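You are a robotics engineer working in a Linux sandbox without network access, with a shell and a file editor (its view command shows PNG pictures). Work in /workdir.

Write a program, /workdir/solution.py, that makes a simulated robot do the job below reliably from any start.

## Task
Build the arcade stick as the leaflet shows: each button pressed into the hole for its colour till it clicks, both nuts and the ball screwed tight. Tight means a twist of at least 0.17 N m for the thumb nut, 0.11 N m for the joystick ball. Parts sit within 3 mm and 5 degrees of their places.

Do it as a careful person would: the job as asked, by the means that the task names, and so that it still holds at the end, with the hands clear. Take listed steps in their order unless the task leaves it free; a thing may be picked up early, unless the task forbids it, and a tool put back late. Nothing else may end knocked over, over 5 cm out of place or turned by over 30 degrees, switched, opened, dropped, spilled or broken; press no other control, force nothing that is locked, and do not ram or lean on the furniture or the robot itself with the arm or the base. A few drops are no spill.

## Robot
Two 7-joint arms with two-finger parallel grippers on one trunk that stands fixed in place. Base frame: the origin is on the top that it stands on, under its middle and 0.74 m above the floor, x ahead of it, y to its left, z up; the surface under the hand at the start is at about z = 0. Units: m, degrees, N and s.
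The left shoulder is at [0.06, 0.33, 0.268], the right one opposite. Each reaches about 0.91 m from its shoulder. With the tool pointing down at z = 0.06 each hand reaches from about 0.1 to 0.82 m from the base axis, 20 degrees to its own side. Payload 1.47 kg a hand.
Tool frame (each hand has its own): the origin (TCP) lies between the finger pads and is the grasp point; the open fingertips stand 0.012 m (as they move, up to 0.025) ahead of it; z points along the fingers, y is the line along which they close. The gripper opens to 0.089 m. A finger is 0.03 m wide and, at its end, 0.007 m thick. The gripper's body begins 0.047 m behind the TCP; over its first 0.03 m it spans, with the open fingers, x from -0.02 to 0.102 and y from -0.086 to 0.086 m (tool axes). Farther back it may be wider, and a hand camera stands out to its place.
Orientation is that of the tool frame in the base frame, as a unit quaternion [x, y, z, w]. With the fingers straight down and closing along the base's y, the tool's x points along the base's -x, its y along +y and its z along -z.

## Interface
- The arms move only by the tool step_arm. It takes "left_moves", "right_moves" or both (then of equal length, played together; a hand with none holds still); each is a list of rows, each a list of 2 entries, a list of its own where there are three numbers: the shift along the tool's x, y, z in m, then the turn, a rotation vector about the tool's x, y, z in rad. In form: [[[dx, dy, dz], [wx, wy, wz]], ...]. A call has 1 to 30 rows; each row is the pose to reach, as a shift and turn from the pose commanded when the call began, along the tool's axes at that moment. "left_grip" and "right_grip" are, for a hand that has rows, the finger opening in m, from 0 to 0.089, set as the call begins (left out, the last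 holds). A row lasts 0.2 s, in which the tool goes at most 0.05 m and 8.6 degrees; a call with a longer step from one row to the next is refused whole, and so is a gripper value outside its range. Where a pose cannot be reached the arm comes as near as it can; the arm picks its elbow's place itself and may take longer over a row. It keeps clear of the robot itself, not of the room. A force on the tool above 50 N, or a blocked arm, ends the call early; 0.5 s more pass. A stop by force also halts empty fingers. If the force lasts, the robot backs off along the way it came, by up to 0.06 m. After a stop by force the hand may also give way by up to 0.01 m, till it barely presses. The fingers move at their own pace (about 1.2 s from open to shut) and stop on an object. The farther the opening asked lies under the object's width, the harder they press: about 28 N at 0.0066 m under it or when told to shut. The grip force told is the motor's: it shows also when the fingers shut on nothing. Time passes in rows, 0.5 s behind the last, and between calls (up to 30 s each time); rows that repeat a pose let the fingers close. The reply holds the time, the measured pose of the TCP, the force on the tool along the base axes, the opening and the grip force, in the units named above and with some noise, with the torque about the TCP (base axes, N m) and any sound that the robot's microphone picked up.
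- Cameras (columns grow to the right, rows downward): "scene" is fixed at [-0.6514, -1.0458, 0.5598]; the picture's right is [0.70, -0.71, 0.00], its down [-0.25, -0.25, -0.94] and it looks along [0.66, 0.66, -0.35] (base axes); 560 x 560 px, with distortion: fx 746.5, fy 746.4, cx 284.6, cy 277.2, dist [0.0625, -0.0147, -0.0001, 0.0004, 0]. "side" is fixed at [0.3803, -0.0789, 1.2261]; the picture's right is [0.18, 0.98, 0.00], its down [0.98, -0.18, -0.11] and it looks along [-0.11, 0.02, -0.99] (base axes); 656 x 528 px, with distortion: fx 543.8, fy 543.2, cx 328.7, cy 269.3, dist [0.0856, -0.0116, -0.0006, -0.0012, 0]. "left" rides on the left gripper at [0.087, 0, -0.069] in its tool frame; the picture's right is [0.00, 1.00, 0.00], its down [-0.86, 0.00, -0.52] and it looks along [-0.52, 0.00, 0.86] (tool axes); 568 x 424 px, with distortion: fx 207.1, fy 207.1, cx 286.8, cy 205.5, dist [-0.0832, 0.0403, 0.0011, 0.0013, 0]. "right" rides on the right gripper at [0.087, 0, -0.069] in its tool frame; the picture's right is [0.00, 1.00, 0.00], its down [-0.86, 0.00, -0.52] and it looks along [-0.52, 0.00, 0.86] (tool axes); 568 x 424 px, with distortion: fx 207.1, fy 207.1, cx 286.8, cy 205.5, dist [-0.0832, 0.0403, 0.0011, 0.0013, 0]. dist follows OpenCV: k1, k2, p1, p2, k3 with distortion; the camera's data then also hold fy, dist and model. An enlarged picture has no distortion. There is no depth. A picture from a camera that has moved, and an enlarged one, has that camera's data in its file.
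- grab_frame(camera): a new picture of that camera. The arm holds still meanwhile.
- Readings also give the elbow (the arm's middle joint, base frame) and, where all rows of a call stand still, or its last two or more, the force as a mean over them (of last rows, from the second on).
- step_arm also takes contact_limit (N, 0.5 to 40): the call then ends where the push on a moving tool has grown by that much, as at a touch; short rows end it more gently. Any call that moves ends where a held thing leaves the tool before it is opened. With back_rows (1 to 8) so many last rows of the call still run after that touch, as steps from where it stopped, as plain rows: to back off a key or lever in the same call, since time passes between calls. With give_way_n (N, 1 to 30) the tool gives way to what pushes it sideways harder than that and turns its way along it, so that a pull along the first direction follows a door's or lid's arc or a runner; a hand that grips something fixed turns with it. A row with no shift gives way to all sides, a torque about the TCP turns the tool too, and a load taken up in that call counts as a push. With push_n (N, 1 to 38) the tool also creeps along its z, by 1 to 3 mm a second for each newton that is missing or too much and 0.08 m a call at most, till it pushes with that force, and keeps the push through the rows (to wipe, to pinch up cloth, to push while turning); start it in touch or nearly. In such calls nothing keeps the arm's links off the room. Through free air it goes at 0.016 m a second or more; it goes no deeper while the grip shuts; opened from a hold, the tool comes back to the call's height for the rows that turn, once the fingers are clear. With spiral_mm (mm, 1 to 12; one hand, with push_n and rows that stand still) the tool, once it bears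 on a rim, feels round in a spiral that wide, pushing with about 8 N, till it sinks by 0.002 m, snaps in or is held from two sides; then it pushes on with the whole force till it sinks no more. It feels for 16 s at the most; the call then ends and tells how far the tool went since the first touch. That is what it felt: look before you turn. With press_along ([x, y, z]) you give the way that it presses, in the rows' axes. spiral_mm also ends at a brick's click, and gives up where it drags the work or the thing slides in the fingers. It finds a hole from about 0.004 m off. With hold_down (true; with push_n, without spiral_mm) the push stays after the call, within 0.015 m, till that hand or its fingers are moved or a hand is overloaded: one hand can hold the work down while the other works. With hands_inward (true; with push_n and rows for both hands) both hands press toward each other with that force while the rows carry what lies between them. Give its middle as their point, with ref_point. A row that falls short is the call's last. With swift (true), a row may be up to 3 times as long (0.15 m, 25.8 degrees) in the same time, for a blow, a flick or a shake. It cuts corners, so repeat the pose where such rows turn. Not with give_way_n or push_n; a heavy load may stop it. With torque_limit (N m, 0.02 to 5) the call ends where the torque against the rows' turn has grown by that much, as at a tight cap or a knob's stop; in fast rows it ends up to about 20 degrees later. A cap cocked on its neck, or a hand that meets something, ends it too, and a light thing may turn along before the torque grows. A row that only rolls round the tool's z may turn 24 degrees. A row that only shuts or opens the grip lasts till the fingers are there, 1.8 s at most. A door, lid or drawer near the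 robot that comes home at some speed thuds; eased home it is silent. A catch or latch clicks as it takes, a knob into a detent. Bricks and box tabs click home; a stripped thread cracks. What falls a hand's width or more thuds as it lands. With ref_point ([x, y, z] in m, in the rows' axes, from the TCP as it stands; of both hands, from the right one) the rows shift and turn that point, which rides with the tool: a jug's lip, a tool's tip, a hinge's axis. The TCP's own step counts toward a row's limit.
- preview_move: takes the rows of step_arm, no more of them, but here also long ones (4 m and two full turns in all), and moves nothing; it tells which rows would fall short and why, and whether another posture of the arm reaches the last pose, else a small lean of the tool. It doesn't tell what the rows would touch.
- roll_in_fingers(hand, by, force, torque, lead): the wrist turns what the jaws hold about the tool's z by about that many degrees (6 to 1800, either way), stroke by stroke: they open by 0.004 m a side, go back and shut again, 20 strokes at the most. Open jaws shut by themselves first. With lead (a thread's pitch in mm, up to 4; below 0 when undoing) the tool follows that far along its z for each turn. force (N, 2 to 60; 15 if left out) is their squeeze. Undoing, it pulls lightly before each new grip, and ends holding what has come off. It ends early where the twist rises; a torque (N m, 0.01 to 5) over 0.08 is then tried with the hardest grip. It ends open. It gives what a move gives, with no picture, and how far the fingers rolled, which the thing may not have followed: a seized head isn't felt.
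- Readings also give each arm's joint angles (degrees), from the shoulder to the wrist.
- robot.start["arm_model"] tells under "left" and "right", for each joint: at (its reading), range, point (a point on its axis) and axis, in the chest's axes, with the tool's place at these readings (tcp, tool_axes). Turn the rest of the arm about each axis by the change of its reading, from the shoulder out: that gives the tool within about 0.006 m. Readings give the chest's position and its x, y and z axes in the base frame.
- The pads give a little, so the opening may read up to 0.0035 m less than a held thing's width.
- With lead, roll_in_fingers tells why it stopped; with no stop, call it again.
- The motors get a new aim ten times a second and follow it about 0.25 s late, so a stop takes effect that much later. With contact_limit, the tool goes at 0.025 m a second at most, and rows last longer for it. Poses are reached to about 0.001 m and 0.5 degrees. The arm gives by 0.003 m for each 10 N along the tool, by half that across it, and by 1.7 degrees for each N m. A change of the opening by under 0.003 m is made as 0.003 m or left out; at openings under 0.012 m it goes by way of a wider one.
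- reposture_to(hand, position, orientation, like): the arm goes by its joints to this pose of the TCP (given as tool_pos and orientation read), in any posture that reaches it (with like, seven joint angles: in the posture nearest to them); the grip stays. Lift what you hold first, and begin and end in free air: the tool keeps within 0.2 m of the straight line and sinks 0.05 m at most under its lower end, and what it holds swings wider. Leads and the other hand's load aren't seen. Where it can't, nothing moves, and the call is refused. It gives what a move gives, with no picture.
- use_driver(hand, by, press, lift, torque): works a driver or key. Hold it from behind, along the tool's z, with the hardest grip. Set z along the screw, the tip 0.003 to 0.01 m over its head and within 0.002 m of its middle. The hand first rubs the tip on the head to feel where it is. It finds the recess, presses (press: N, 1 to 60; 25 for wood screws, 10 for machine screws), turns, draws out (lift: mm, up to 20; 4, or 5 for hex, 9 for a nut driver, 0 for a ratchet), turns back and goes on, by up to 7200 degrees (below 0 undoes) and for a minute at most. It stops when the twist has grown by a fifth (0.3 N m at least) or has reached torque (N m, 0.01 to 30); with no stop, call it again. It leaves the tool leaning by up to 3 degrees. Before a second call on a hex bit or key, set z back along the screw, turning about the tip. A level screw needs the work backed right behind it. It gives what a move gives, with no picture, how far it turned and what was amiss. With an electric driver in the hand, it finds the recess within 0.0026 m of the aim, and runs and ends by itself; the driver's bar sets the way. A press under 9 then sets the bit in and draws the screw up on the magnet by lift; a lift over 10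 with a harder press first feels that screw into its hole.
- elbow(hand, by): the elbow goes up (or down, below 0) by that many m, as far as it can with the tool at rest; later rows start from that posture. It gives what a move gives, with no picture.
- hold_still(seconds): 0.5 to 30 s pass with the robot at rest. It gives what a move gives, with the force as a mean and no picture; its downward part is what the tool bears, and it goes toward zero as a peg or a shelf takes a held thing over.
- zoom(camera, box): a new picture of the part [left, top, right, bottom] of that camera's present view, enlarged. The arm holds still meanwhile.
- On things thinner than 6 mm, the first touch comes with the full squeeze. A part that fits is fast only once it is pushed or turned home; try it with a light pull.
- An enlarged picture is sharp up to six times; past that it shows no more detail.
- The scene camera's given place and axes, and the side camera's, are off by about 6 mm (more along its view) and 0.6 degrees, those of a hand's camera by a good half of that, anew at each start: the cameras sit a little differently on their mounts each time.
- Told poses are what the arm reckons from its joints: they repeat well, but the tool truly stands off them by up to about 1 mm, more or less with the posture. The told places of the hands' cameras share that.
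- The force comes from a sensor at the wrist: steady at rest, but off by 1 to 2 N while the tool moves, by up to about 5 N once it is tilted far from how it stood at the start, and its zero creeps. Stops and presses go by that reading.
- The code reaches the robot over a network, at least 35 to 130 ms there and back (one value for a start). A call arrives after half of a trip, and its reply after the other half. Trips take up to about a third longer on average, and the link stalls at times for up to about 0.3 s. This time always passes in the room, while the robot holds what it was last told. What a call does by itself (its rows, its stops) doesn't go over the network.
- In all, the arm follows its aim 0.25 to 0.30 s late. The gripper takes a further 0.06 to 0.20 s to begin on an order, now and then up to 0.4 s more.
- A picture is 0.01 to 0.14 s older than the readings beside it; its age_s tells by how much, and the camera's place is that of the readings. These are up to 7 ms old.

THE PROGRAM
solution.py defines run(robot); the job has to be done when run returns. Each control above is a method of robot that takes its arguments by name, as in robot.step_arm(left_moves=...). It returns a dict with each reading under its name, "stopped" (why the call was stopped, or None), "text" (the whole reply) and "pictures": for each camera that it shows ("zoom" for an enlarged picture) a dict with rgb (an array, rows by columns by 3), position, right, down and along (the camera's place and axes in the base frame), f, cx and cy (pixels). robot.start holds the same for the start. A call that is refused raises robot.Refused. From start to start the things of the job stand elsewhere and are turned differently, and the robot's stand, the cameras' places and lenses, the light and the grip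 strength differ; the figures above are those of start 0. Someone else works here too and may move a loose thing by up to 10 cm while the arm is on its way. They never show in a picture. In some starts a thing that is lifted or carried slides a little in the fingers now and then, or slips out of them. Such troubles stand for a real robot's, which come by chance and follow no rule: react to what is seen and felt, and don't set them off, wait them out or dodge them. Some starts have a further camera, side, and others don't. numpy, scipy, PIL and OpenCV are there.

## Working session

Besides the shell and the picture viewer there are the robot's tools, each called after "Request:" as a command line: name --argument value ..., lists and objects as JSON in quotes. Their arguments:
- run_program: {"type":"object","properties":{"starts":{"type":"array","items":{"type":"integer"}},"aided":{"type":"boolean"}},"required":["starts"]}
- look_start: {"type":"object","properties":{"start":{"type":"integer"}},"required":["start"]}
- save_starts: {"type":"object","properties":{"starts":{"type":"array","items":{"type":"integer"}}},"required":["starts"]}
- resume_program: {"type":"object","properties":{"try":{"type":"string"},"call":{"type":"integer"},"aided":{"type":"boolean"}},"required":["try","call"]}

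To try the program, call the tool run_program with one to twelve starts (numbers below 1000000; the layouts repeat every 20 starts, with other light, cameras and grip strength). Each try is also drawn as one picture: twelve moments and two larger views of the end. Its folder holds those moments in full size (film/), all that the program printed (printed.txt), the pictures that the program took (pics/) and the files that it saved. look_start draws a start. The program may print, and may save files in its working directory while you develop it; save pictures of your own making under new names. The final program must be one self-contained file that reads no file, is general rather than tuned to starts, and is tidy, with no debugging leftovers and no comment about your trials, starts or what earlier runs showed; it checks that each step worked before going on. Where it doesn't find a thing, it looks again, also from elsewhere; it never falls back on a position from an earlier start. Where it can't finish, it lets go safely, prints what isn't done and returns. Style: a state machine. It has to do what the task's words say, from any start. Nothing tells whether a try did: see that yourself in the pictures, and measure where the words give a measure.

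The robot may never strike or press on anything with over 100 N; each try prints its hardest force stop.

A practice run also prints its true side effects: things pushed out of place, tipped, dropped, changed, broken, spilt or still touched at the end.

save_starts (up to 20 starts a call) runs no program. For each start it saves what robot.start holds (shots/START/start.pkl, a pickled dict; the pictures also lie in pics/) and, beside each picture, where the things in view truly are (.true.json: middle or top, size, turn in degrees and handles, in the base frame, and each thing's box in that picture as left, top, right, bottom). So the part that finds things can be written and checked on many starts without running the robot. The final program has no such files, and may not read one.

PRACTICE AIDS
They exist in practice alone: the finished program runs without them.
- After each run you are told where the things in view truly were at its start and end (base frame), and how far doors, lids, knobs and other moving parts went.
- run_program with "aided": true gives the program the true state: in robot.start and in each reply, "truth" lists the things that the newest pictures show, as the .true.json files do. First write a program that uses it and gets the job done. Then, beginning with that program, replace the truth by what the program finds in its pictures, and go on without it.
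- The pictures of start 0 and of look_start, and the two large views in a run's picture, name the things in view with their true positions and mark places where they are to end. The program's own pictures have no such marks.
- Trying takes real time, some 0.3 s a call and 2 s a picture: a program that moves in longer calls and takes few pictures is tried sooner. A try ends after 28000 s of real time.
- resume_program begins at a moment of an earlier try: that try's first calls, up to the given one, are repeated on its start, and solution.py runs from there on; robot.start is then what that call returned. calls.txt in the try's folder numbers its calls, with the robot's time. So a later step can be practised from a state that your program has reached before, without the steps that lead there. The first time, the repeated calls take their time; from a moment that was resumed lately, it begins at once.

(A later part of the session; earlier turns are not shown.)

```bash
cd /workdir; cat src/s8_job.py
```

```text
# ---------------------------------------------------------------- the job

class State(Enum):
    PREPARE = auto()
    CALIBRATE = auto()
    SURVEY = auto()
    CHOOSE = auto()
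    SEARCH = auto()
    APPROACH = auto()
    LOCATE = auto()
    PICK = auto()
    CARRY = auto()
    SET_DOWN = auto()
    ALIGN = auto()
    INSERT = auto()
    PRESS = auto()
    THREAD = auto()
    TIGHTEN = auto()
    COME_BACK = auto()
    CHECK = auto()
    RECOVER = auto()
    STOP = auto()
    DONE = auto()


# Heights of a part's foot over its seat in mm: for the first look, for the last look, and once it has entered.
WAY_IN = {BOARD: (50, 16, 1.8), JOYSTICK: (50, 14, 2.5), PANEL: (58, 16, 2.5), THUMB_NUT: (40, 14, 6.5),
          SHAFT_SLEEVE: (70, 46, 2.5), DUST_WASHER: (55, 28, 2.5), BALL: (40, 12, 4.8),
          **{kind: (55, 25, 16) for kind in (START, *BUTTONS.values())}}
PATIENCE = 10


class Job:
    """The state machine. Each state is a method that returns the next state; any Trouble leads to RECOVER."""

    def __init__(self, robot):
        self.arms = [Arm(robot, name) for name in ("left", "right")]
        self.scene = Scene([arm.base for arm in self.arms])
        self.planner = Planner(self.arms, self.scene)
        self.pilot = Pilot(self.planner)
        self.scout = Scout(self.pilot)
        self.state, self.interrupted = State.PREPARE, None
        self.troubles = 0
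        self.steps = []
        self.part = self.move = None
        self.grip = None  # the tool's pose in the frame of the held part
        self.goal = None  # where that part is to go; in the case's frame if it is a seat
        self.tries = 0  # at the seat, in this grip
        self.last_seen = None

    def run(self):
        while self.state is not State.DONE:
            try:
                self.state = getattr(self, self.state.name.lower())()
            except Trouble as trouble:
                print(f"{self.state.name}: {trouble}")
                if self.state not in (State.RECOVER, State.COME_BACK):
                    self.interrupted = self.state
                self.state = State.RECOVER

    @property
    def arm(self):
        return self.move.arm

    @property
    def kind(self):
        return self.part.kind

    @property
    def step(self):
        return self.steps[len(self.scene.seated)]

    @property
    def held(self):
        """The pose of the part in the hand."""
        return self.arm.tool @ self.grip.inverse()

    @property
    def target(self):
        return self.scene.case @ self.goal if self.move.seats else self.goal

    @property
    def height(self):
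        """Of the held part over its target."""
        return self.held.p[2] - self.target.p[2]

    # ------------------------------------------------------------ getting to know the table

    def prepare(self):
        for arm in self.arms:
            azimuth, radius, _ = arm.bearing(arm.aim)
            arm.move(Pose(arm.polar(azimuth, min(radius, 0.38), LOOKOUT_Z).p, arm.aim.R))
        for arm, side in zip(self.arms, (1, -1)):
            for azimuth in (-65, -35, -80, -10):
                if self.pilot.visit(arm, arm.polar(side * azimuth, 0.36, LOOKOUT_Z, 0, 22)):
                    self.scene.case = find_case(arm.look())
                    if self.scene.case is not None:
                        return State.CALIBRATE
        raise Trouble("the case is not in sight")

    def calibrate(self):
        """Each camera's offset and colour cast, from views all round the case."""
        for arm in self.arms:
            azimuth, radius, _ = arm.bearing(self.scene.case)
            radius = np.clip(radius, 0.27, 0.56)
            while gap(arm.polar(azimuth, radius, 0).p, self.planner.other(arm).base) < 0.28:
                radius -= 0.02
            views = []
            for turn, z in ((0, 0.24), (120, 0.24), (60, 0.15), (-60, 0.15), (-120, 0.24), (90, 0.2), (-90, 0.2)):
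                lookout = arm.polar(azimuth, radius, z, turn)
                if len(views) < 5 + self.troubles and self.pilot.visit(arm, lookout, at_once=bool(views)):
                    views.append(arm.look())
            arm.mount, self.scene.case = measure_mount(views, self.scene.case)
            arm.gains = table_gains(views, self.scene.case)
        self.scene.erase(self.scene.case, [CASE])
        return State.SURVEY

    def survey(self):
        for arm in self.arms[::-1]:
            for lookout in self.scout.lookouts(arm):
                self.scout.look_from(arm, lookout)
        if self.scout.hues is None and not self.scout.search(lambda: self.scout.hues, self.scene.case.p):
            print("The leaflet's colour plan can't be read.")
            return State.STOP
        self.steps = leaflet_steps(self.scout.hues)
        return State.CHOOSE

    def search(self):
        kind = self.step.kind
        near = self.scene.case.p if self.last_seen is None else self.last_seen
        if self.scout.search(lambda: any(part.kind is kind for part in self.scene.loose), near):
            return State.CHOOSE
        print(f"No {kind.name} is to be found.")
        return State.STOP

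    # ------------------------------------------------------------ fetching a part

    def choose(self):
        if len(self.scene.seated) == len(self.steps):
            return State.STOP
        parts = [part for part in self.scene.loose if part.kind is self.step.kind]
        if not parts:
            return State.SEARCH
        plans = [(self.planner.plan(part, self.scene.case @ self.step.pose), part) for part in parts]
        plans = [(move, part) for move, part in plans if move is not None]
        if not plans:
            self.scene.loose = [part for part in self.scene.loose if part not in parts]
            raise Trouble(f"no grip brings the {self.step.kind.name} to its seat")
        self.move, self.part = min(plans, key=lambda plan: plan[0].cost)
        self.part.pose, self.last_seen = self.move.start, self.move.start.p
        self.goal = self.scene.case.inverse() @ self.move.goal if self.move.seats else self.move.goal
        return State.APPROACH

    def approach(self):
        grasp = self.move.grasp
        self.pilot.wake(self.arm)
        self.arm.grip(grasp.opening)
        if self.kind is PANEL:
            self.pilot.travel(self.arm, self.target @ grasp.tool, 70 * MM, grasp.swing)
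            self.measure_case([self.arm.look()])
        self.pilot.travel(self.arm, self.part.pose @ grasp.tool, (60 if self.kind is PANEL else 90) * MM, grasp.swing)
        return State.LOCATE

    def locate(self):
        """Measures the part from two heights; if it isn't there any more, looks for it."""
        views = [self.close_up(self.part.pose, 20 * MM)]
        guesses = either_way(self.part.pose) if self.kind in (BOARD, PANEL) else [self.part.pose]
        fit = best_fit(self.kind.model, guesses, views, lying_freedom(self.kind), 6 * MM)
        if fit.support > 0.5 and difference(fit.pose, self.part.pose)[1] > 90:
            self.part.pose = fit.pose
            raise Trouble(f"the {self.kind.name} lies the other way round")
        if fit.support > 0.5:
            self.arm.move((fit.pose @ self.move.grasp.tool).raised((25 if self.kind is PANEL else 35) * MM), contact_limit=8)
            views.append(self.close_up(fit.pose, 12 * MM))
            fit = fit_model(self.kind.model, fit.pose, views, lying_freedom(self.kind), 2.5 * MM)
        if fit.support <= 0.5:
            self.scene.loose.remove(self.part)
            raise Trouble(f"the {self.kind.name} is not where it was")
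        self.part.pose = fit.pose
        return State.PICK

    def pick(self):
        arm, grasp = self.arm, self.move.grasp
        self.scene.loose.remove(self.part)
        tool = self.part.pose @ grasp.tool
        if not arm.feel(tool, 6) and difference(arm.tool, tool)[0] > 2 * MM:
            raise Trouble(f"the fingers met something on their way to the {self.kind.name}")
        arm.grip(0)
        if not arm.holds or abs(arm.width - grasp.width) > 6 * MM:
            raise Trouble(f"the fingers did not close on the {self.kind.name} as meant")
        self.grip, self.tries = grasp.tool, 0
        if not arm.feel(arm.aim.raised(30 * MM), 12):
            raise Trouble(f"the {self.kind.name} does not come up")
        self.measure_grip(self.close_up(self.held, 12 * MM))
        return State.CARRY

    def carry(self):
        height = WAY_IN[self.kind][0] if self.move.seats else 30
        self.pilot.travel(self.arm, self.target @ self.grip, height * MM, self.move.grasp.swing, (self.part, self.grip))
        return State.ALIGN if self.move.seats else State.SET_DOWN

    def set_down(self):
        self.measure_grip(self.close_up(self.held, 12 * MM))
        self.arm.feel((self.target @ self.grip).raised(-4 * MM), 4)
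        self.expect_hold()
        self.part.pose = self.held
        self.let_go()
        self.scene.add(self.part)
        return State.CHOOSE

    # ------------------------------------------------------------ putting it in

    def align(self):
        """Measures the seat and the part in the hand from two heights."""
        for height in WAY_IN[self.kind][:2]:
            self.arm.move((self.target @ self.grip).raised(height * MM), speed=0.08)
            self.expect_hold()
            views = [self.arm.look()]
            if self.kind is not PANEL:
                views.append(self.arm.zoom(np.vstack([self.held(self.kind.skin()), self.target.p]), 20 * MM))
            self.measure_grip(views[-1])
            if self.kind is not PANEL:
                self.measure_case(views)
        self.arm.move((self.target @ self.grip).raised((height - 2) * MM), speed=0.03)
        return State.INSERT

    def insert(self):
        arm, entered = self.arm, WAY_IN[self.kind][2] * MM
        self.tries += 1
        arm.clicks = 0
        arm.feel((self.target @ self.grip).raised(-4 * MM), 5)
        self.expect_hold()
        if self.height > entered and self.kind in SMALL_KINDS:
            arm.push([arm.aim] * 3, 8, spiral_mm=2.5)
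            self.expect_hold()
        if self.height > entered:
            raise Trouble(f"the {self.kind.name} stands {self.height / MM:.1f} mm over its seat")
        if self.kind in TIGHT:
            return State.THREAD
        return State.PRESS if self.kind is START or self.kind in BUTTONS.values() else State.CHECK

    def press(self):
        for force in (14, 22, 30, 38):
            if not self.arm.clicks:
                self.arm.push([self.arm.aim] * 8, force)
        if not self.arm.clicks and not self.is_fast():
            raise Trouble(f"the {self.kind.name} does not click")
        return State.CHECK

    def thread(self):
        """Turns the part under a light push, stroke by stroke, till its thread has caught."""
        arm = self.arm
        for _ in range(4):
            if not arm.holds:
                self.turn_back(look=True)
                arm.grip(0)
                self.expect_hold()
            axis = Pose([self.grip.inverse().p[0], 0, 0])
            arm.push([arm.aim @ axis @ flat(0, 0, 0, turn) @ axis.inverse() for turn in range(8, THREAD_STROKE + 1, 8)], 4)
            if self.is_fast():
                return State.TIGHTEN
            arm.feel(arm.aim.raised(-12 * MM), 3)
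            arm.grip(self.move.grasp.width + 10 * MM)
        arm.grip(0)
        raise Trouble(f"the thread of the {self.kind.name} does not catch")

    def tighten(self):
        for stroke in range(24):
            self.turn_back(look=stroke % 3 == 0)
            if self.arm.roll(THREAD_STROKE, TIGHT[self.kind]):
                return State.CHECK
        raise Trouble(f"the {self.kind.name} does not get tight")

    def come_back(self):
        """Leaves a part on its thread and returns to it in a fresh posture."""
        arm, grasp = self.arm, self.move.grasp
        part = flat(*self.target.p[:2], np.clip(self.held.p[2] - self.target.p[2], 0, 5 * MM) + self.target.p[2], self.target.yaw)
        arm.grip(grasp.opening)
        self.pilot.travel(arm, part @ grasp.tool, 35 * MM)
        self.centre_on(part)
        return self.interrupted

    def check(self):
        """Lets go and sees whether the part sits in its seat."""
        self.let_go()
        views = [self.arm.look()]
        if self.kind is not PANEL:
            views.append(self.arm.zoom(self.target(self.kind.skin()), 20 * MM))
            self.measure_case(views, [(self.target, self.kind.hull)])
        fit = fit_model(self.kind.model, self.target, views[-1:], lying_freedom(self.kind), 4 * MM, self.scene.assembly())
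        distance, angle = difference(fit.pose, self.target)
        if fit.support < 0.3 or distance > 3.5 * MM or angle > 4:
            self.last_seen = self.target.p
            if fit.support > 0.5:
                self.scene.add(Part(self.kind, fit.pose))
            raise Trouble(f"the {self.kind.name} does not sit in its seat")
        self.scene.seated.append(self.step)
        self.troubles, self.planner.failed, self.last_seen = 0, [], None
        return State.CHOOSE

    # ------------------------------------------------------------ when something goes wrong, and the end

    def recover(self):
        self.troubles += 1
        if self.troubles > PATIENCE:
            return State.STOP
        if self.interrupted in (State.PREPARE, State.CALIBRATE):
            return State.PREPARE
        if not self.steps:
            return State.SURVEY
        if self.interrupted in (State.CHOOSE, State.SEARCH):
            return State.CHOOSE
        arm = self.arm
        if self.interrupted is State.APPROACH:
            self.planner.failed.append((arm, self.part.pose @ self.move.grasp.tool))
        if self.grip is not None and (self.interrupted is State.TIGHTEN or self.interrupted is State.THREAD and not arm.holds):
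            return State.COME_BACK
        if self.grip is not None and arm.holds:
            arm.feel(arm.aim.raised(np.clip(WAY_IN[self.kind][0] * MM - self.height, 0.005, 0.08)), 12)
            if self.interrupted in (State.INSERT, State.PRESS, State.THREAD) and self.tries < 3:
                return State.ALIGN
            self.planner.failed.append((arm, self.target @ self.grip))
            rest = self.move.start if self.kind is PANEL else self.planner.rest_near(self.part, arm, self.move.grasp)
            self.move, self.goal = replace(self.move, seats=False), rest
            return State.CARRY
        if self.grip is not None:
            self.last_seen, self.grip = arm.tool.p, None
        arm.grip(self.move.grasp.opening)
        arm.glide([arm.aim.raised(max(0.005, 0.16 - arm.aim.p[2]))])
        arm.grip(OPEN)
        self.scout.dismissed = []
        self.scout.notice(arm, arm.look())
        return State.CHOOSE

    def stop(self):
        for arm in self.arms:
            try:
                if arm.holds:
                    arm.feel(arm.aim.raised(-arm.aim.p[2]), 4)
                    arm.grip(arm.width + 10 * MM)
                self.pilot.park(arm)
            except Trouble as trouble:
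                print(f"STOP: {trouble}")
        missing = [step.kind.name for step in self.steps[len(self.scene.seated):]] if self.steps else ["every part"]
        print("Not done: " + ", ".join(missing) if missing else "The arcade stick is built.")
        return State.DONE

    # ------------------------------------------------------------ what several states do

    def close_up(self, pose, margin):
        return self.arm.look() if self.kind is PANEL else self.arm.zoom(pose(self.kind.skin()), margin)

    def expect_hold(self):
        if not self.arm.holds:
            raise Trouble(f"the {self.kind.name} has left the fingers")

    def measure_grip(self, view):
        """Where the part sits in the fingers; a round one counts as tilted only if that fits clearly better."""
        self.expect_hold()
        guess, kind = self.held, self.kind
        if kind in SMALL_KINDS:
            guess = self.arm.tool @ Pose(self.grip.p, self.move.grasp.tool.R).inverse()
            fit = fit_model(kind.model, guess, [view], freedom((4, 0.7, 3), (0, 0, 0)), 5 * MM)
            if kind is not BALL:
                tilted = fit_model(kind.model, self.held, [view], freedom((4, 0.7, 3), (0, 8, 0)), 5 * MM)
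                if difference(tilted.pose, guess)[1] > 3 and tilted.count > 1.15 * fit.count:
                    fit = tilted
        else:
            fit = fit_model(kind.model, guess, [view], freedom((4, 4, 4), (3, 3, 3)), 5 * MM)
        if fit.support < 0.4:
            raise Trouble(f"the {kind.name} doesn't sit in the fingers as it should")
        self.grip = fit.pose.inverse() @ self.arm.tool

    def measure_case(self, views, blockers=()):
        """By its rim and floor while it is open, later by the panel."""
        covered = any(part.kind is PANEL for part in self.scene.seated)
        model, level = (panel_model, PANEL_Z * MM) if covered else (case_model, 0.0)
        blockers = [body for body in self.scene.assembly() if body[1] is not PANEL.hull] + list(blockers)
        if self.grip is not None:
            blockers.append((self.held, self.kind.hull))
        guess = flat(*self.scene.case.p[:2], level, self.scene.case.yaw)
        fit = fit_model(model, guess, views, freedom((3, 3, 2), (0, 0, 1)), 4 * MM, blockers)
        if fit.support < 0.35:
            raise Trouble("the case is not where it was")
        self.scene.case = fit.pose.raised(-level)

    def is_fast(self):
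        """Whether the held part stays in its seat under a light pull."""
        came_off = any(self.arm.feel(self.arm.aim.raised(5 * MM), 4) for _ in range(2))
        self.expect_hold()
        return not came_off

    def turn_back(self, look):
        """Opens the fingers and takes them back for a new stroke."""
        arm = self.arm
        if arm.holds:
            arm.grip(self.move.grasp.width + 10 * MM)
        back = wrap(self.target.yaw - tool_yaw(arm.aim) - 135) + 135
        arm.spin(back)
        if abs(arm.reading("joint angles")[2]) > 35:
            arm.raise_elbow()
        if look:
            self.centre_on(flat(*self.held.p, self.target.yaw))

    def centre_on(self, guess):
        """Sets the open fingers round the part that stands on its thread."""
        fit = fit_model(self.kind.model, guess, [self.close_up(guess, 12 * MM)], freedom((2, 2, 2), (0, 0, 0)), 4 * MM)
        if fit.support < 0.5:
            self.grip = None
            raise Trouble(f"the {self.kind.name} is not on its thread")
        self.grip = self.move.grasp.tool
        self.arm.feel(fit.pose @ self.grip, 6)

    def let_go(self):
        self.arm.grip(max(self.arm.width, release_opening(self.kind, self.move.grasp)))
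        self.grip = None
        self.arm.move(self.arm.aim.raised((45 if self.kind in SMALL_KINDS else 80) * MM), speed=0.1)


def run(robot):
    Job(robot).run()
```

```bash
cd /workdir; cat src/s3_arm.py; cat src/s2_models.py
```

```text
# ---------------------------------------------------------------- kinematics

TOOL_DOWN = np.diag([-1.0, 1.0, -1.0])


def tool_at(p, yaw, lean=0.0):
    """The tool pointing down with its camera looking toward yaw; lean tips the wrist that way, camera on top."""
    return Pose(p, about_z(yaw) @ rotation([0, np.radians(lean), 0]) @ TOOL_DOWN)


def tool_yaw(tool):
    return heading(tool.R[:, 1]) - 90


class Chain:
    """The kinematics of one arm. Angles are in degrees."""

    def __init__(self, model, chest):
        self.zero = np.array(model["at"], float)
        self.limits = np.array(model["range"], float) + np.outer([8, 8, 8, 0, 8, 8, 8], [1, -1])
        self.points = chest(model["point"])
        self.axes = unit(np.array(model["axis"], float)) @ chest.R.T
        self.tool = chest @ Pose(model["tcp"], Rotation.from_matrix(np.array(model["tool_axes"]).T).as_matrix())
        self.shoulder = self.points[1]

    def forward(self, q):
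        """The tool's pose, and a point on each joint's axis and the axis."""
        R, p = np.eye(3), np.zeros(3)
        points, axes = np.empty((7, 3)), np.empty((7, 3))
        for i, angle in enumerate(np.radians(q - self.zero)):
            points[i], axes[i] = R @ self.points[i] + p, R @ self.axes[i]
            R = R @ rotation(self.axes[i] * angle)
            p = points[i] - R @ self.points[i]
        return Pose(p, R) @ self.tool, points, axes

    def follow(self, target, q, free):
        """The posture next to q that reaches target by the free joints, or None."""
        q = np.array(q, float)
        for _ in range(30):
            tool, points, axes = self.forward(q)
            error = np.concatenate([target.p - tool.p, 0.3 * cv2.Rodrigues(target.R @ tool.R.T)[0][:, 0]])
            size = np.linalg.norm(error)
            if size < 0.8 * MM:
                return q
            jacobian = np.vstack([np.cross(axes, tool.p - points).T, 0.3 * axes.T]) * free
            step = jacobian.T @ np.linalg.solve(jacobian @ jacobian.T + 1e-4 * np.eye(6), error * min(1, 0.1 / size))
            q += np.degrees(step)
        return None

    def settle(self, target, q, fixed):
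        """The posture of q's sort that reaches target with one joint fixed, if it is within the joints' ranges."""
        q = np.array(q, float)
        tool = self.forward(q)[0]
        turn = heading(target([0, 0, -0.2]) - self.shoulder) - heading(tool([0, 0, -0.2]) - self.shoulder)
        q[0] = wrap(turn) * self.axes[0, 2]
        tool, _, axes = self.forward(q)
        q[6] = wrap(tool_yaw(target) - tool_yaw(tool)) * np.sign(axes[6, 2])
        q = self.follow(target, q, np.arange(7) != fixed)
        if q is not None:
            q[6] = wrap(q[6])
            if np.all((self.limits[:, 0] < q) & (q < self.limits[:, 1])):
                return q
        return None

    def posture(self, target, swing=0):
        """The elbow up, or swung aside by that angle; close to the base the wrist is turned over. None: no reach."""
        q = self.settle(target, [0, 0, swing, 120, 0, 60, 0], 2)
        if q is None and gap(target.p, self.shoulder) < 0.23 and target.R[2, 2] < -0.99:
            over = [self.settle(target, [0, -20, 0, 160, side * 155, -35, 0], 4) for side in (1, -1)]
            return min((q for q in over if q is not None), key=lambda q: abs(q[6]), default=None)
        return q


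def turned_over(posture):
    return posture[5] < -15


def between(a, b, share):
    return Pose(a.p + (b.p - a.p) * share, a.R @ rotation(rotation_vector(a.R.T @ b.R) * share))


def difference(a, b):
    """The distance and the angle between two poses."""
    return np.linalg.norm(a.p - b.p), np.degrees(np.linalg.norm(rotation_vector(a.R.T @ b.R)))


# ---------------------------------------------------------------- one arm and its camera

class Trouble(Exception):
    """Something did not go as meant; the step has to be taken up again."""


ROW_SECONDS = 0.2
GIVE = 0.3 * MM  # for each newton along the tool


class Arm:
    """Moves one arm and keeps track of the pose that it was last told, its aim."""

    def __init__(self, robot, name):
        self.robot, self.name, self.reply = robot, name, robot.start
        chest = Pose(robot.start["chest position"], np.array(robot.start["chest axes"]).T)
        self.chain = Chain(robot.start["arm_model"][name], chest)
        self.base = self.chain.shoulder * [1, 1, 0]
        self.aim, self.aim_is_exact = self.tool, True
        self.parked = False
        self.clicks = 0
        self.mount = np.zeros(6)
        self.gains = np.ones(3)
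        self.lens = View(robot.start["pictures"][name], OPEN)

    def reading(self, key):
        return np.array(self.reply[f"{self.name}_{key}"], float)

    @property
    def tool(self):
        return Pose(self.reading("tool_pos"), Rotation.from_quat(self.reading("orientation")).as_matrix())

    @property
    def width(self):
        return float(self.reading("width"))

    @property
    def holds(self):
        return self.width > 5 * MM and self.reading("finger_force") > 8

    def call(self, control, **arguments):
        try:
            reply = getattr(self.robot, control)(**arguments)
        except self.robot.Refused as refusal:
            raise Trouble(f"{control} was refused: {refusal}")
        if f"{self.name}_tool_pos" in reply:
            self.reply = reply
        self.clicks += "snap" in reply["text"]
        return reply

    def rows(self, poses):
        steps = [self.aim.inverse() @ pose for pose in poses]
        return {f"{self.name}_moves": [[step.p.tolist(), rotation_vector(step.R).tolist()] for step in steps]}

    def play(self, poses, grip=None, **options):
        """One call of rows; tells whether the tool went all the way."""
        if grip is not None:
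            options[f"{self.name}_grip"] = float(np.clip(grip, 0, OPEN))
        reply = self.call("step_arm", **self.rows(poses), **options)
        distance, angle = difference(self.tool, poses[-1])
        arrived = not reply["stopped"] and distance < (4 if self.aim_is_exact else 8) * MM and angle < 3
        went_far = difference(self.aim, poses[-1])[0] > 10 * MM
        self.aim = poses[-1] if arrived and (self.aim_is_exact or not went_far) else self.tool
        self.aim_is_exact |= went_far or bool(reply["stopped"])
        return arrived

    def push(self, poses, force, **options):
        """Rows under a push along the tool, which is eased off after them."""
        reply = self.call("step_arm", **self.rows(poses), push_n=force, **options)
        self.aim, self.aim_is_exact = self.tool.raised(-GIVE * max(self.reading("ft_force")[2], 0)), False
        if reply["stopped"]:
            raise Trouble(f"the {self.name} hand's push was stopped: {reply['stopped']}")
        self.play([self.tool] * 2)

    def glide(self, path, speed=0.15, **options):
        """Goes straight from pose to pose; tells whether it got to the last."""
        poses = []
        for start, end in zip([self.aim] + path, path):
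            distance, angle = difference(start, end)
            count = max(1, int(np.ceil(max(distance / (speed * ROW_SECONDS), angle / 8.2))))
            poses += [between(start, end, (k + 1) / count) for k in range(count)]
        poses.append(path[-1])
        return all(self.play(poses[k:k + 21], **options) for k in range(0, len(poses), 21))

    def move(self, *path, **options):
        if not self.glide(list(path), **options):
            raise Trouble(f"the {self.name} hand was stopped short: {self.reply['stopped'] or 'out of reach'}")

    def feel(self, target, force):
        """Goes slowly toward target till it is there or touches something; tells whether it got there."""
        return self.glide([target], contact_limit=force)

    def spin(self, degrees):
        """Turns the tool, which points down, to the left about its own axis."""
        count = max(1, int(np.ceil(abs(degrees) / 20)))
        if not self.play([self.aim @ flat(0, 0, 0, -degrees * min(1, (k + 1) / count)) for k in range(count + 2)]):
            raise Trouble(f"the {self.name} hand does not turn")

    def can_follow(self, path):
        picked = np.unique(np.linspace(0, len(path) - 1, 30).round().astype(int))
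        return "fall short" not in self.call("preview_move", **self.rows([path[k] for k in picked]))["text"]

    def grip(self, opening):
        self.play([self.aim] * 3, opening)

    def reposture(self, target, posture=None):
        posture = self.chain.posture(target) if posture is None else posture
        if posture is None:
            raise Trouble(f"the {self.name} arm has no posture for its place")
        reply = self.call("reposture_to", hand=self.name, position=target.p.tolist(),
                          orientation=Rotation.from_matrix(target.R).as_quat().tolist(), like=posture.tolist())
        distance, angle = difference(self.tool, target)
        if reply["stopped"] or distance > 4 * MM or angle > 3:
            self.aim = self.tool
            raise Trouble(f"the {self.name} arm did not get to its place: {reply['stopped']}")
        self.aim, self.aim_is_exact = target, True

    def roll(self, by, torque):
        """Grips, screws on and opens; tells whether the twist has risen to that torque."""
        reply = self.call("roll_in_fingers", hand=self.name, by=by, torque=torque, lead=1)
        self.aim, self.aim_is_exact = self.tool, False
        return "twist" in reply["text"]

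    def raise_elbow(self):
        self.call("elbow", hand=self.name, by=0.15)

    def polar(self, azimuth, radius, z, turn=0.0, lean=0.0):
        """A pose round the arm's own base; with no turn the camera is outboard."""
        return tool_at(self.base + about_z(azimuth)[:, 0] * radius + UP * z, azimuth + 180 + turn, lean)

    def bearing(self, tool):
        """The azimuth, radius and turn of a pose round the arm's own base."""
        azimuth = heading(tool.p - self.base)
        return azimuth, gap(tool.p, self.base), wrap(tool_yaw(tool) - azimuth - 180)

    def look(self):
        return View(self.call("grab_frame", camera=self.name)["pictures"][self.name], self.width, self.mount, self.gains)

    def zoom(self, points, margin):
        """An enlarged picture that takes in these points and a margin round them."""
        local = (self.tool @ CAMERA_IN_TOOL).nudged(self.mount).inverse()(np.reshape(points, (-1, 3)))
        pixels, size = self.lens.pixels(local), self.lens.size
        spare = (margin * self.lens.focal[0] / np.maximum(local[:, 2], 0.02))[:, None]
        low, high = (pixels - spare).min(axis=0), (pixels + spare).max(axis=0)
        extent = size * np.clip(((high - low) / size).max(), 1 / 6, 0.95)
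        corner = np.clip((low + high - extent) / 2, 0, size - extent)
        reply = self.call("zoom", camera=self.name, box=[int(v) for v in (*corner, *(corner + extent))])
        return View(reply["pictures"]["zoom"], self.width, self.mount, self.gains)


# ---------------------------------------------------------------- what tells a part from its background
# Each contrast is higher on the part, and scaled so that a step of 1 is the weakest true edge.

TABLE_RGB = np.array([160.0, 132.0, 92.0])
HUES = {"wood": (0.17, 0.01), "grey": (0.02, 0.005), "orange": (0.44, -0.025), "red": (0.40, -0.18),
        "teal": (-0.24, 0.14), "green": (-0.04, 0.20), "navy": (-0.15, -0.03), "purple": (-0.08, -0.15)}


def chroma(rgb):
    """Warmth and greenness, which don't change with shade."""
    return rgb @ np.float32([[1, -0.5], [0, 1], [-1, -0.5]]) / (rgb.sum(axis=-1, keepdims=True) + 12)


def hue_masks(rgb):
    nearest = np.argmin(np.linalg.norm(chroma(rgb)[..., None, :] - np.float32(list(HUES.values())), axis=-1), axis=-1)
    return {name: nearest == k for k, name in enumerate(HUES)}


def tinted(name):
    return lambda rgb: -np.linalg.norm(chroma(rgb) - HUES[name], axis=-1) / 0.04


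def grey(rgb):
    return -chroma(rgb)[..., 0] / 0.02


def bright(rgb):
    return np.log(rgb.mean(axis=-1) + 8) / 0.06


def dark(rgb):
    return -bright(rgb)


def darkest(rgb):
    """Like dark, but blind to the edges of shadows next to a black part."""
    level = dark(rgb)
    return np.maximum(level, level.max(axis=-1, keepdims=True) - 8)


def any_change(rgb):
    """For edges that may go either way."""
    return np.concatenate([chroma(rgb) / 0.02, bright(rgb)[..., None]], axis=-1)


# ---------------------------------------------------------------- the kit
# The case and the panel share their axes: x runs from the joystick to the buttons, y toward START.

def box(x, y, length, width, z0, z1, count=12):
    return Box(*np.array([x, y, length, width, z0, z1]) * MM, count)


def cylinder(x, y, diameter, z0, z1, count=32):
    return Cylinder(*np.array([x, y, diameter, z0, z1]) * MM, count)


SHAFT_AT = (-85, -8)
STUDS_AT = [(-122, 62), (122, -62)]
START_AT = (-35, 52)
BUTTONS_AT = [(-15, 5), (23, 20), (61, 20), (99, 14), (-15, -35), (23, -20), (61, -20), (99, -26)]
FLOOR_Z, RAIL_Z, RIM_Z, PANEL_Z, STUD_Z = 8, 11, 46, 50, 60

CASE = box(0, 0, 280, 160, 0, RIM_Z, (30, 16))
CASE_INSIDE = box(0, 0, 268, 148, FLOOR_Z, RIM_Z, (30, 16))
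POSTS = [cylinder(*at, 16, FLOOR_Z, RIM_Z) for at in STUDS_AT]
RAILS = [box(40, y, 140.6, 4.7, FLOOR_Z, RAIL_Z, (20, 1)) for y in (18.5, -29.5)]
POCKET = box(*SHAFT_AT, 61.4, 61.4, FLOOR_Z, 17, 10)
POCKET_INSIDE = box(*SHAFT_AT, 55, 55, FLOOR_Z, 17, 10)


def over_the_rim(edges, eye):
    """Keeps the edges inside the case that its walls don't hide."""
    ray = eye - edges.points
    crossing = edges.points + ray * ((CASE.z1 - edges.points[:, 2]) / ray[:, 2])[:, None]
    return edges.where(CASE_INSIDE.covers(crossing, -2 * MM) & ~hidden(edges.points, eye, POSTS))


def case_model(eye):
    rim = CASE.ring(CASE.z1)
    rim.where(np.sum(rim.outward * (eye - rim.points), axis=1) < 0)
    black = [POCKET.outline(eye), POCKET_INSIDE.outline(eye, True)] + [rail.outline(eye) for rail in RAILS]
    return ([rim.shown_by(grey), CASE_INSIDE.ring(CASE.z1, True).shown_by(bright)]
            + [over_the_rim(edges, eye).shown_by(darkest) for edges in black])


PLATE = box(0, 0, 280, 160, -4, 0, (30, 18))
HOLES = {at: cylinder(*at, size, -4, 0, int(size)) for size, places in
         ((30.2, BUTTONS_AT), (24, [START_AT]), (22, [SHAFT_AT]), (7.5, STUDS_AT)) for at in places}


def panel_model(eye):
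    """The panel's frame lies in its upper face."""
    return [edges.shown_by(tinted("navy"))
            for edges in [PLATE.outline(eye)] + [hole.outline(eye, True) for hole in HOLES.values()]]


CARD = box(0, 0, 144, 76, 0, 1.6, (24, 14))
CARD_HOLES = [cylinder(x, 28, 6, 0, 1.6, 16) for x in (-62, 62)]
BLOCK = box(0, 0, 32, 16, 1.6, 13.6, (8, 4))


def board_model(eye):
    green = tinted("green")
    card = [CARD.outline(eye)] + [hole.outline(eye, True) for hole in CARD_HOLES]
    return ([edges.where(~hidden(edges.points, eye, [BLOCK])).shown_by(green) for edges in card]
            + [BLOCK.outline(eye).shown_by(lambda rgb: -green(rgb))])


BODY = box(0, 0, 54, 54, 0, 36.5, 14)
SHAFT = [cylinder(0, 0, 9, 36.5, 69), cylinder(0, 0, 6, 69, 78)]


def joystick_model(eye):
    """A black box with a thin metal top."""
    top = BODY.ring(BODY.z1)
    front = np.sum(top.outward * (eye - top.points), axis=1) > 0
    return [top.where(~front & ~hidden(top.points, eye, SHAFT)).shown_by(any_change),
            BODY.ring(BODY.z1 - 1.5 * MM).where(front).shown_by(bright),
            BODY.ring(BODY.z0).where(front).shown_by(darkest), BODY.flanks(eye).shown_by(darkest),
            SHAFT[0].flanks(eye).shown_by(any_change)]


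def round_model(solids, contrast, bore=None):
    """The outline of a turned part, with the mouth of its bore."""
    def model(eye):
        mouth = [] if bore is None else [bore.ring(bore.z1, True).shown_by(any_change)]
        return silhouette(solids, eye, contrast) + mouth
    return model


def button_solids(size):
    """The body, the flange and the cap of a button for a hole of that size."""
    return [cylinder(0, 0, size - 0.6, 5.2, 21), cylinder(0, 0, size + 3, 21, 24.4), cylinder(0, 0, size - 5.2, 24.4, 30)]


def button_model(size, hue):
    solids = button_solids(size)

    def model(eye):
        facing = np.sum(solids[2].rim()[1] * eye[:2], axis=1) > 0
        rims = [solid.ring(solid.z1).where(facing).shown_by(any_change) for solid in solids[1:]]
        return silhouette(solids, eye, tinted(hue)) + rims
    return model


NUT = cylinder(0, 0, 24.7, 0, 13, 50)
NUT_BORE = cylinder(0, 0, 6.6, 0, 13, 16)
SLEEVE = cylinder(0, 0, 14, 0, 30, 24)
SLEEVE_BORE = cylinder(0, 0, 10, 0, 30, 16)
WASHER = cylinder(0, 0, 38, 0, 2.5, 48)
WASHER_BORE = cylinder(0, 0, 15, 0, 2.5, 24)
BALL_RADIUS = 17.35 * MM
BALL_CENTRE = UP * 16 * MM


def nut_model(eye):
    """Only its top shows: its sides mirror the table."""
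    return [NUT.ring(NUT.z1).shown_by(any_change), NUT_BORE.ring(NUT.z1, True).shown_by(any_change)]


def ball_model(eye):
    toward = unit(eye - BALL_CENTRE)
    across = unit(np.cross(toward, [0.6, 0.8, 0.01]))
    angle = np.arange(48)[:, None] * 2 * np.pi / 48
    outward = np.cos(angle) * across + np.sin(angle) * np.cross(toward, across)
    sine = BALL_RADIUS / np.linalg.norm(eye - BALL_CENTRE)
    points = BALL_CENTRE + BALL_RADIUS * (sine * toward + np.sqrt(1 - sine ** 2) * outward)
    return [Edges(points, np.cross(toward, outward), outward, tinted("red"), points[:, 2] > 1 * MM)]


@dataclass(eq=False)
class Kind:
    """A kind of part. Its frame lies in its foot; lengths without a unit are in mm."""
    name: str
    hue: str
    model: object
    hull: list
    width: float  # between the fingers
    opening: float  # of the fingers as they come
    tips: float  # height of the fingertips over its foot
    symmetry: int = 15  # a turn that leaves it the same
    rests: tuple = (0,)  # heights that it is commonly found at

    def skin(self):
        return np.concatenate([solid.skin() for solid in self.hull])


def button_kind(name, hue, size):
    return Kind(name, hue, button_model(size, hue), button_solids(size), size - 6, 45, 25)


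BOARD = Kind("board", "green", board_model, [CARD, BLOCK], 16, 34, 4, 360)
JOYSTICK = Kind("joystick", "grey", joystick_model, [BODY] + SHAFT, 54, 75, 20, 90)
PANEL = Kind("panel", "navy", panel_model, [PLATE], 0, 0, 0, 360)
THUMB_NUT = Kind("thumb nut", "grey", nut_model, [NUT], 24.5, 45, 4.5, rests=(0, 8))
START = button_kind("start button", "red", 24)
BUTTONS = {hue: button_kind(f"{hue} button".replace("grey", "white"), hue, 30) for hue in ("orange", "teal", "purple", "grey")}
SHAFT_SLEEVE = Kind("sleeve", "red", round_model([SLEEVE], tinted("red"), SLEEVE_BORE), [SLEEVE], 14, 40, 15, rests=(0, 8))
DUST_WASHER = Kind("washer", "red", round_model([WASHER], tinted("red"), WASHER_BORE), [WASHER], 38, 55, -1, rests=(0, 18))
BALL = Kind("ball", "red", ball_model, [cylinder(0, 0, 34.7, 0, 33.4)], 34, 55, 8)
SMALL_KINDS = [THUMB_NUT, START, *BUTTONS.values(), SHAFT_SLEEVE, DUST_WASHER, BALL]
KIT = {kind: 2 if kind is THUMB_NUT or kind in BUTTONS.values() else 1 for kind in [BOARD, JOYSTICK, PANEL] + SMALL_KINDS}
TIGHT = {THUMB_NUT: 0.25, BALL: 0.17}  # N m, half as much again as the least that is tight


@dataclass(eq=False)
class Part:
    kind: Kind
    pose: Pose

    @property
    def body(self):
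        return self.pose, self.kind.hull

    def skin(self):
        return self.pose(self.kind.skin())


def seat(kind, at, z):
    """A part in its place, in the case's frame."""
    return Part(kind, Pose(np.array([*at, z]) * MM))


def leaflet_steps(hues):
    """All parts in their seats, in the leaflet's order."""
    return ([seat(BOARD, (40, 0), RAIL_Z), seat(JOYSTICK, SHAFT_AT, FLOOR_Z), seat(PANEL, (0, 0), PANEL_Z)]
            + [seat(THUMB_NUT, at, PANEL_Z) for at in STUDS_AT]
            + [seat(START, START_AT, PANEL_Z - 21)]
            + [seat(BUTTONS[hue], at, PANEL_Z - 21) for hue, at in zip(hues, BUTTONS_AT)]
            + [seat(SHAFT_SLEEVE, SHAFT_AT, 44.5), seat(DUST_WASHER, SHAFT_AT, PANEL_Z), seat(BALL, SHAFT_AT, 78)])
```

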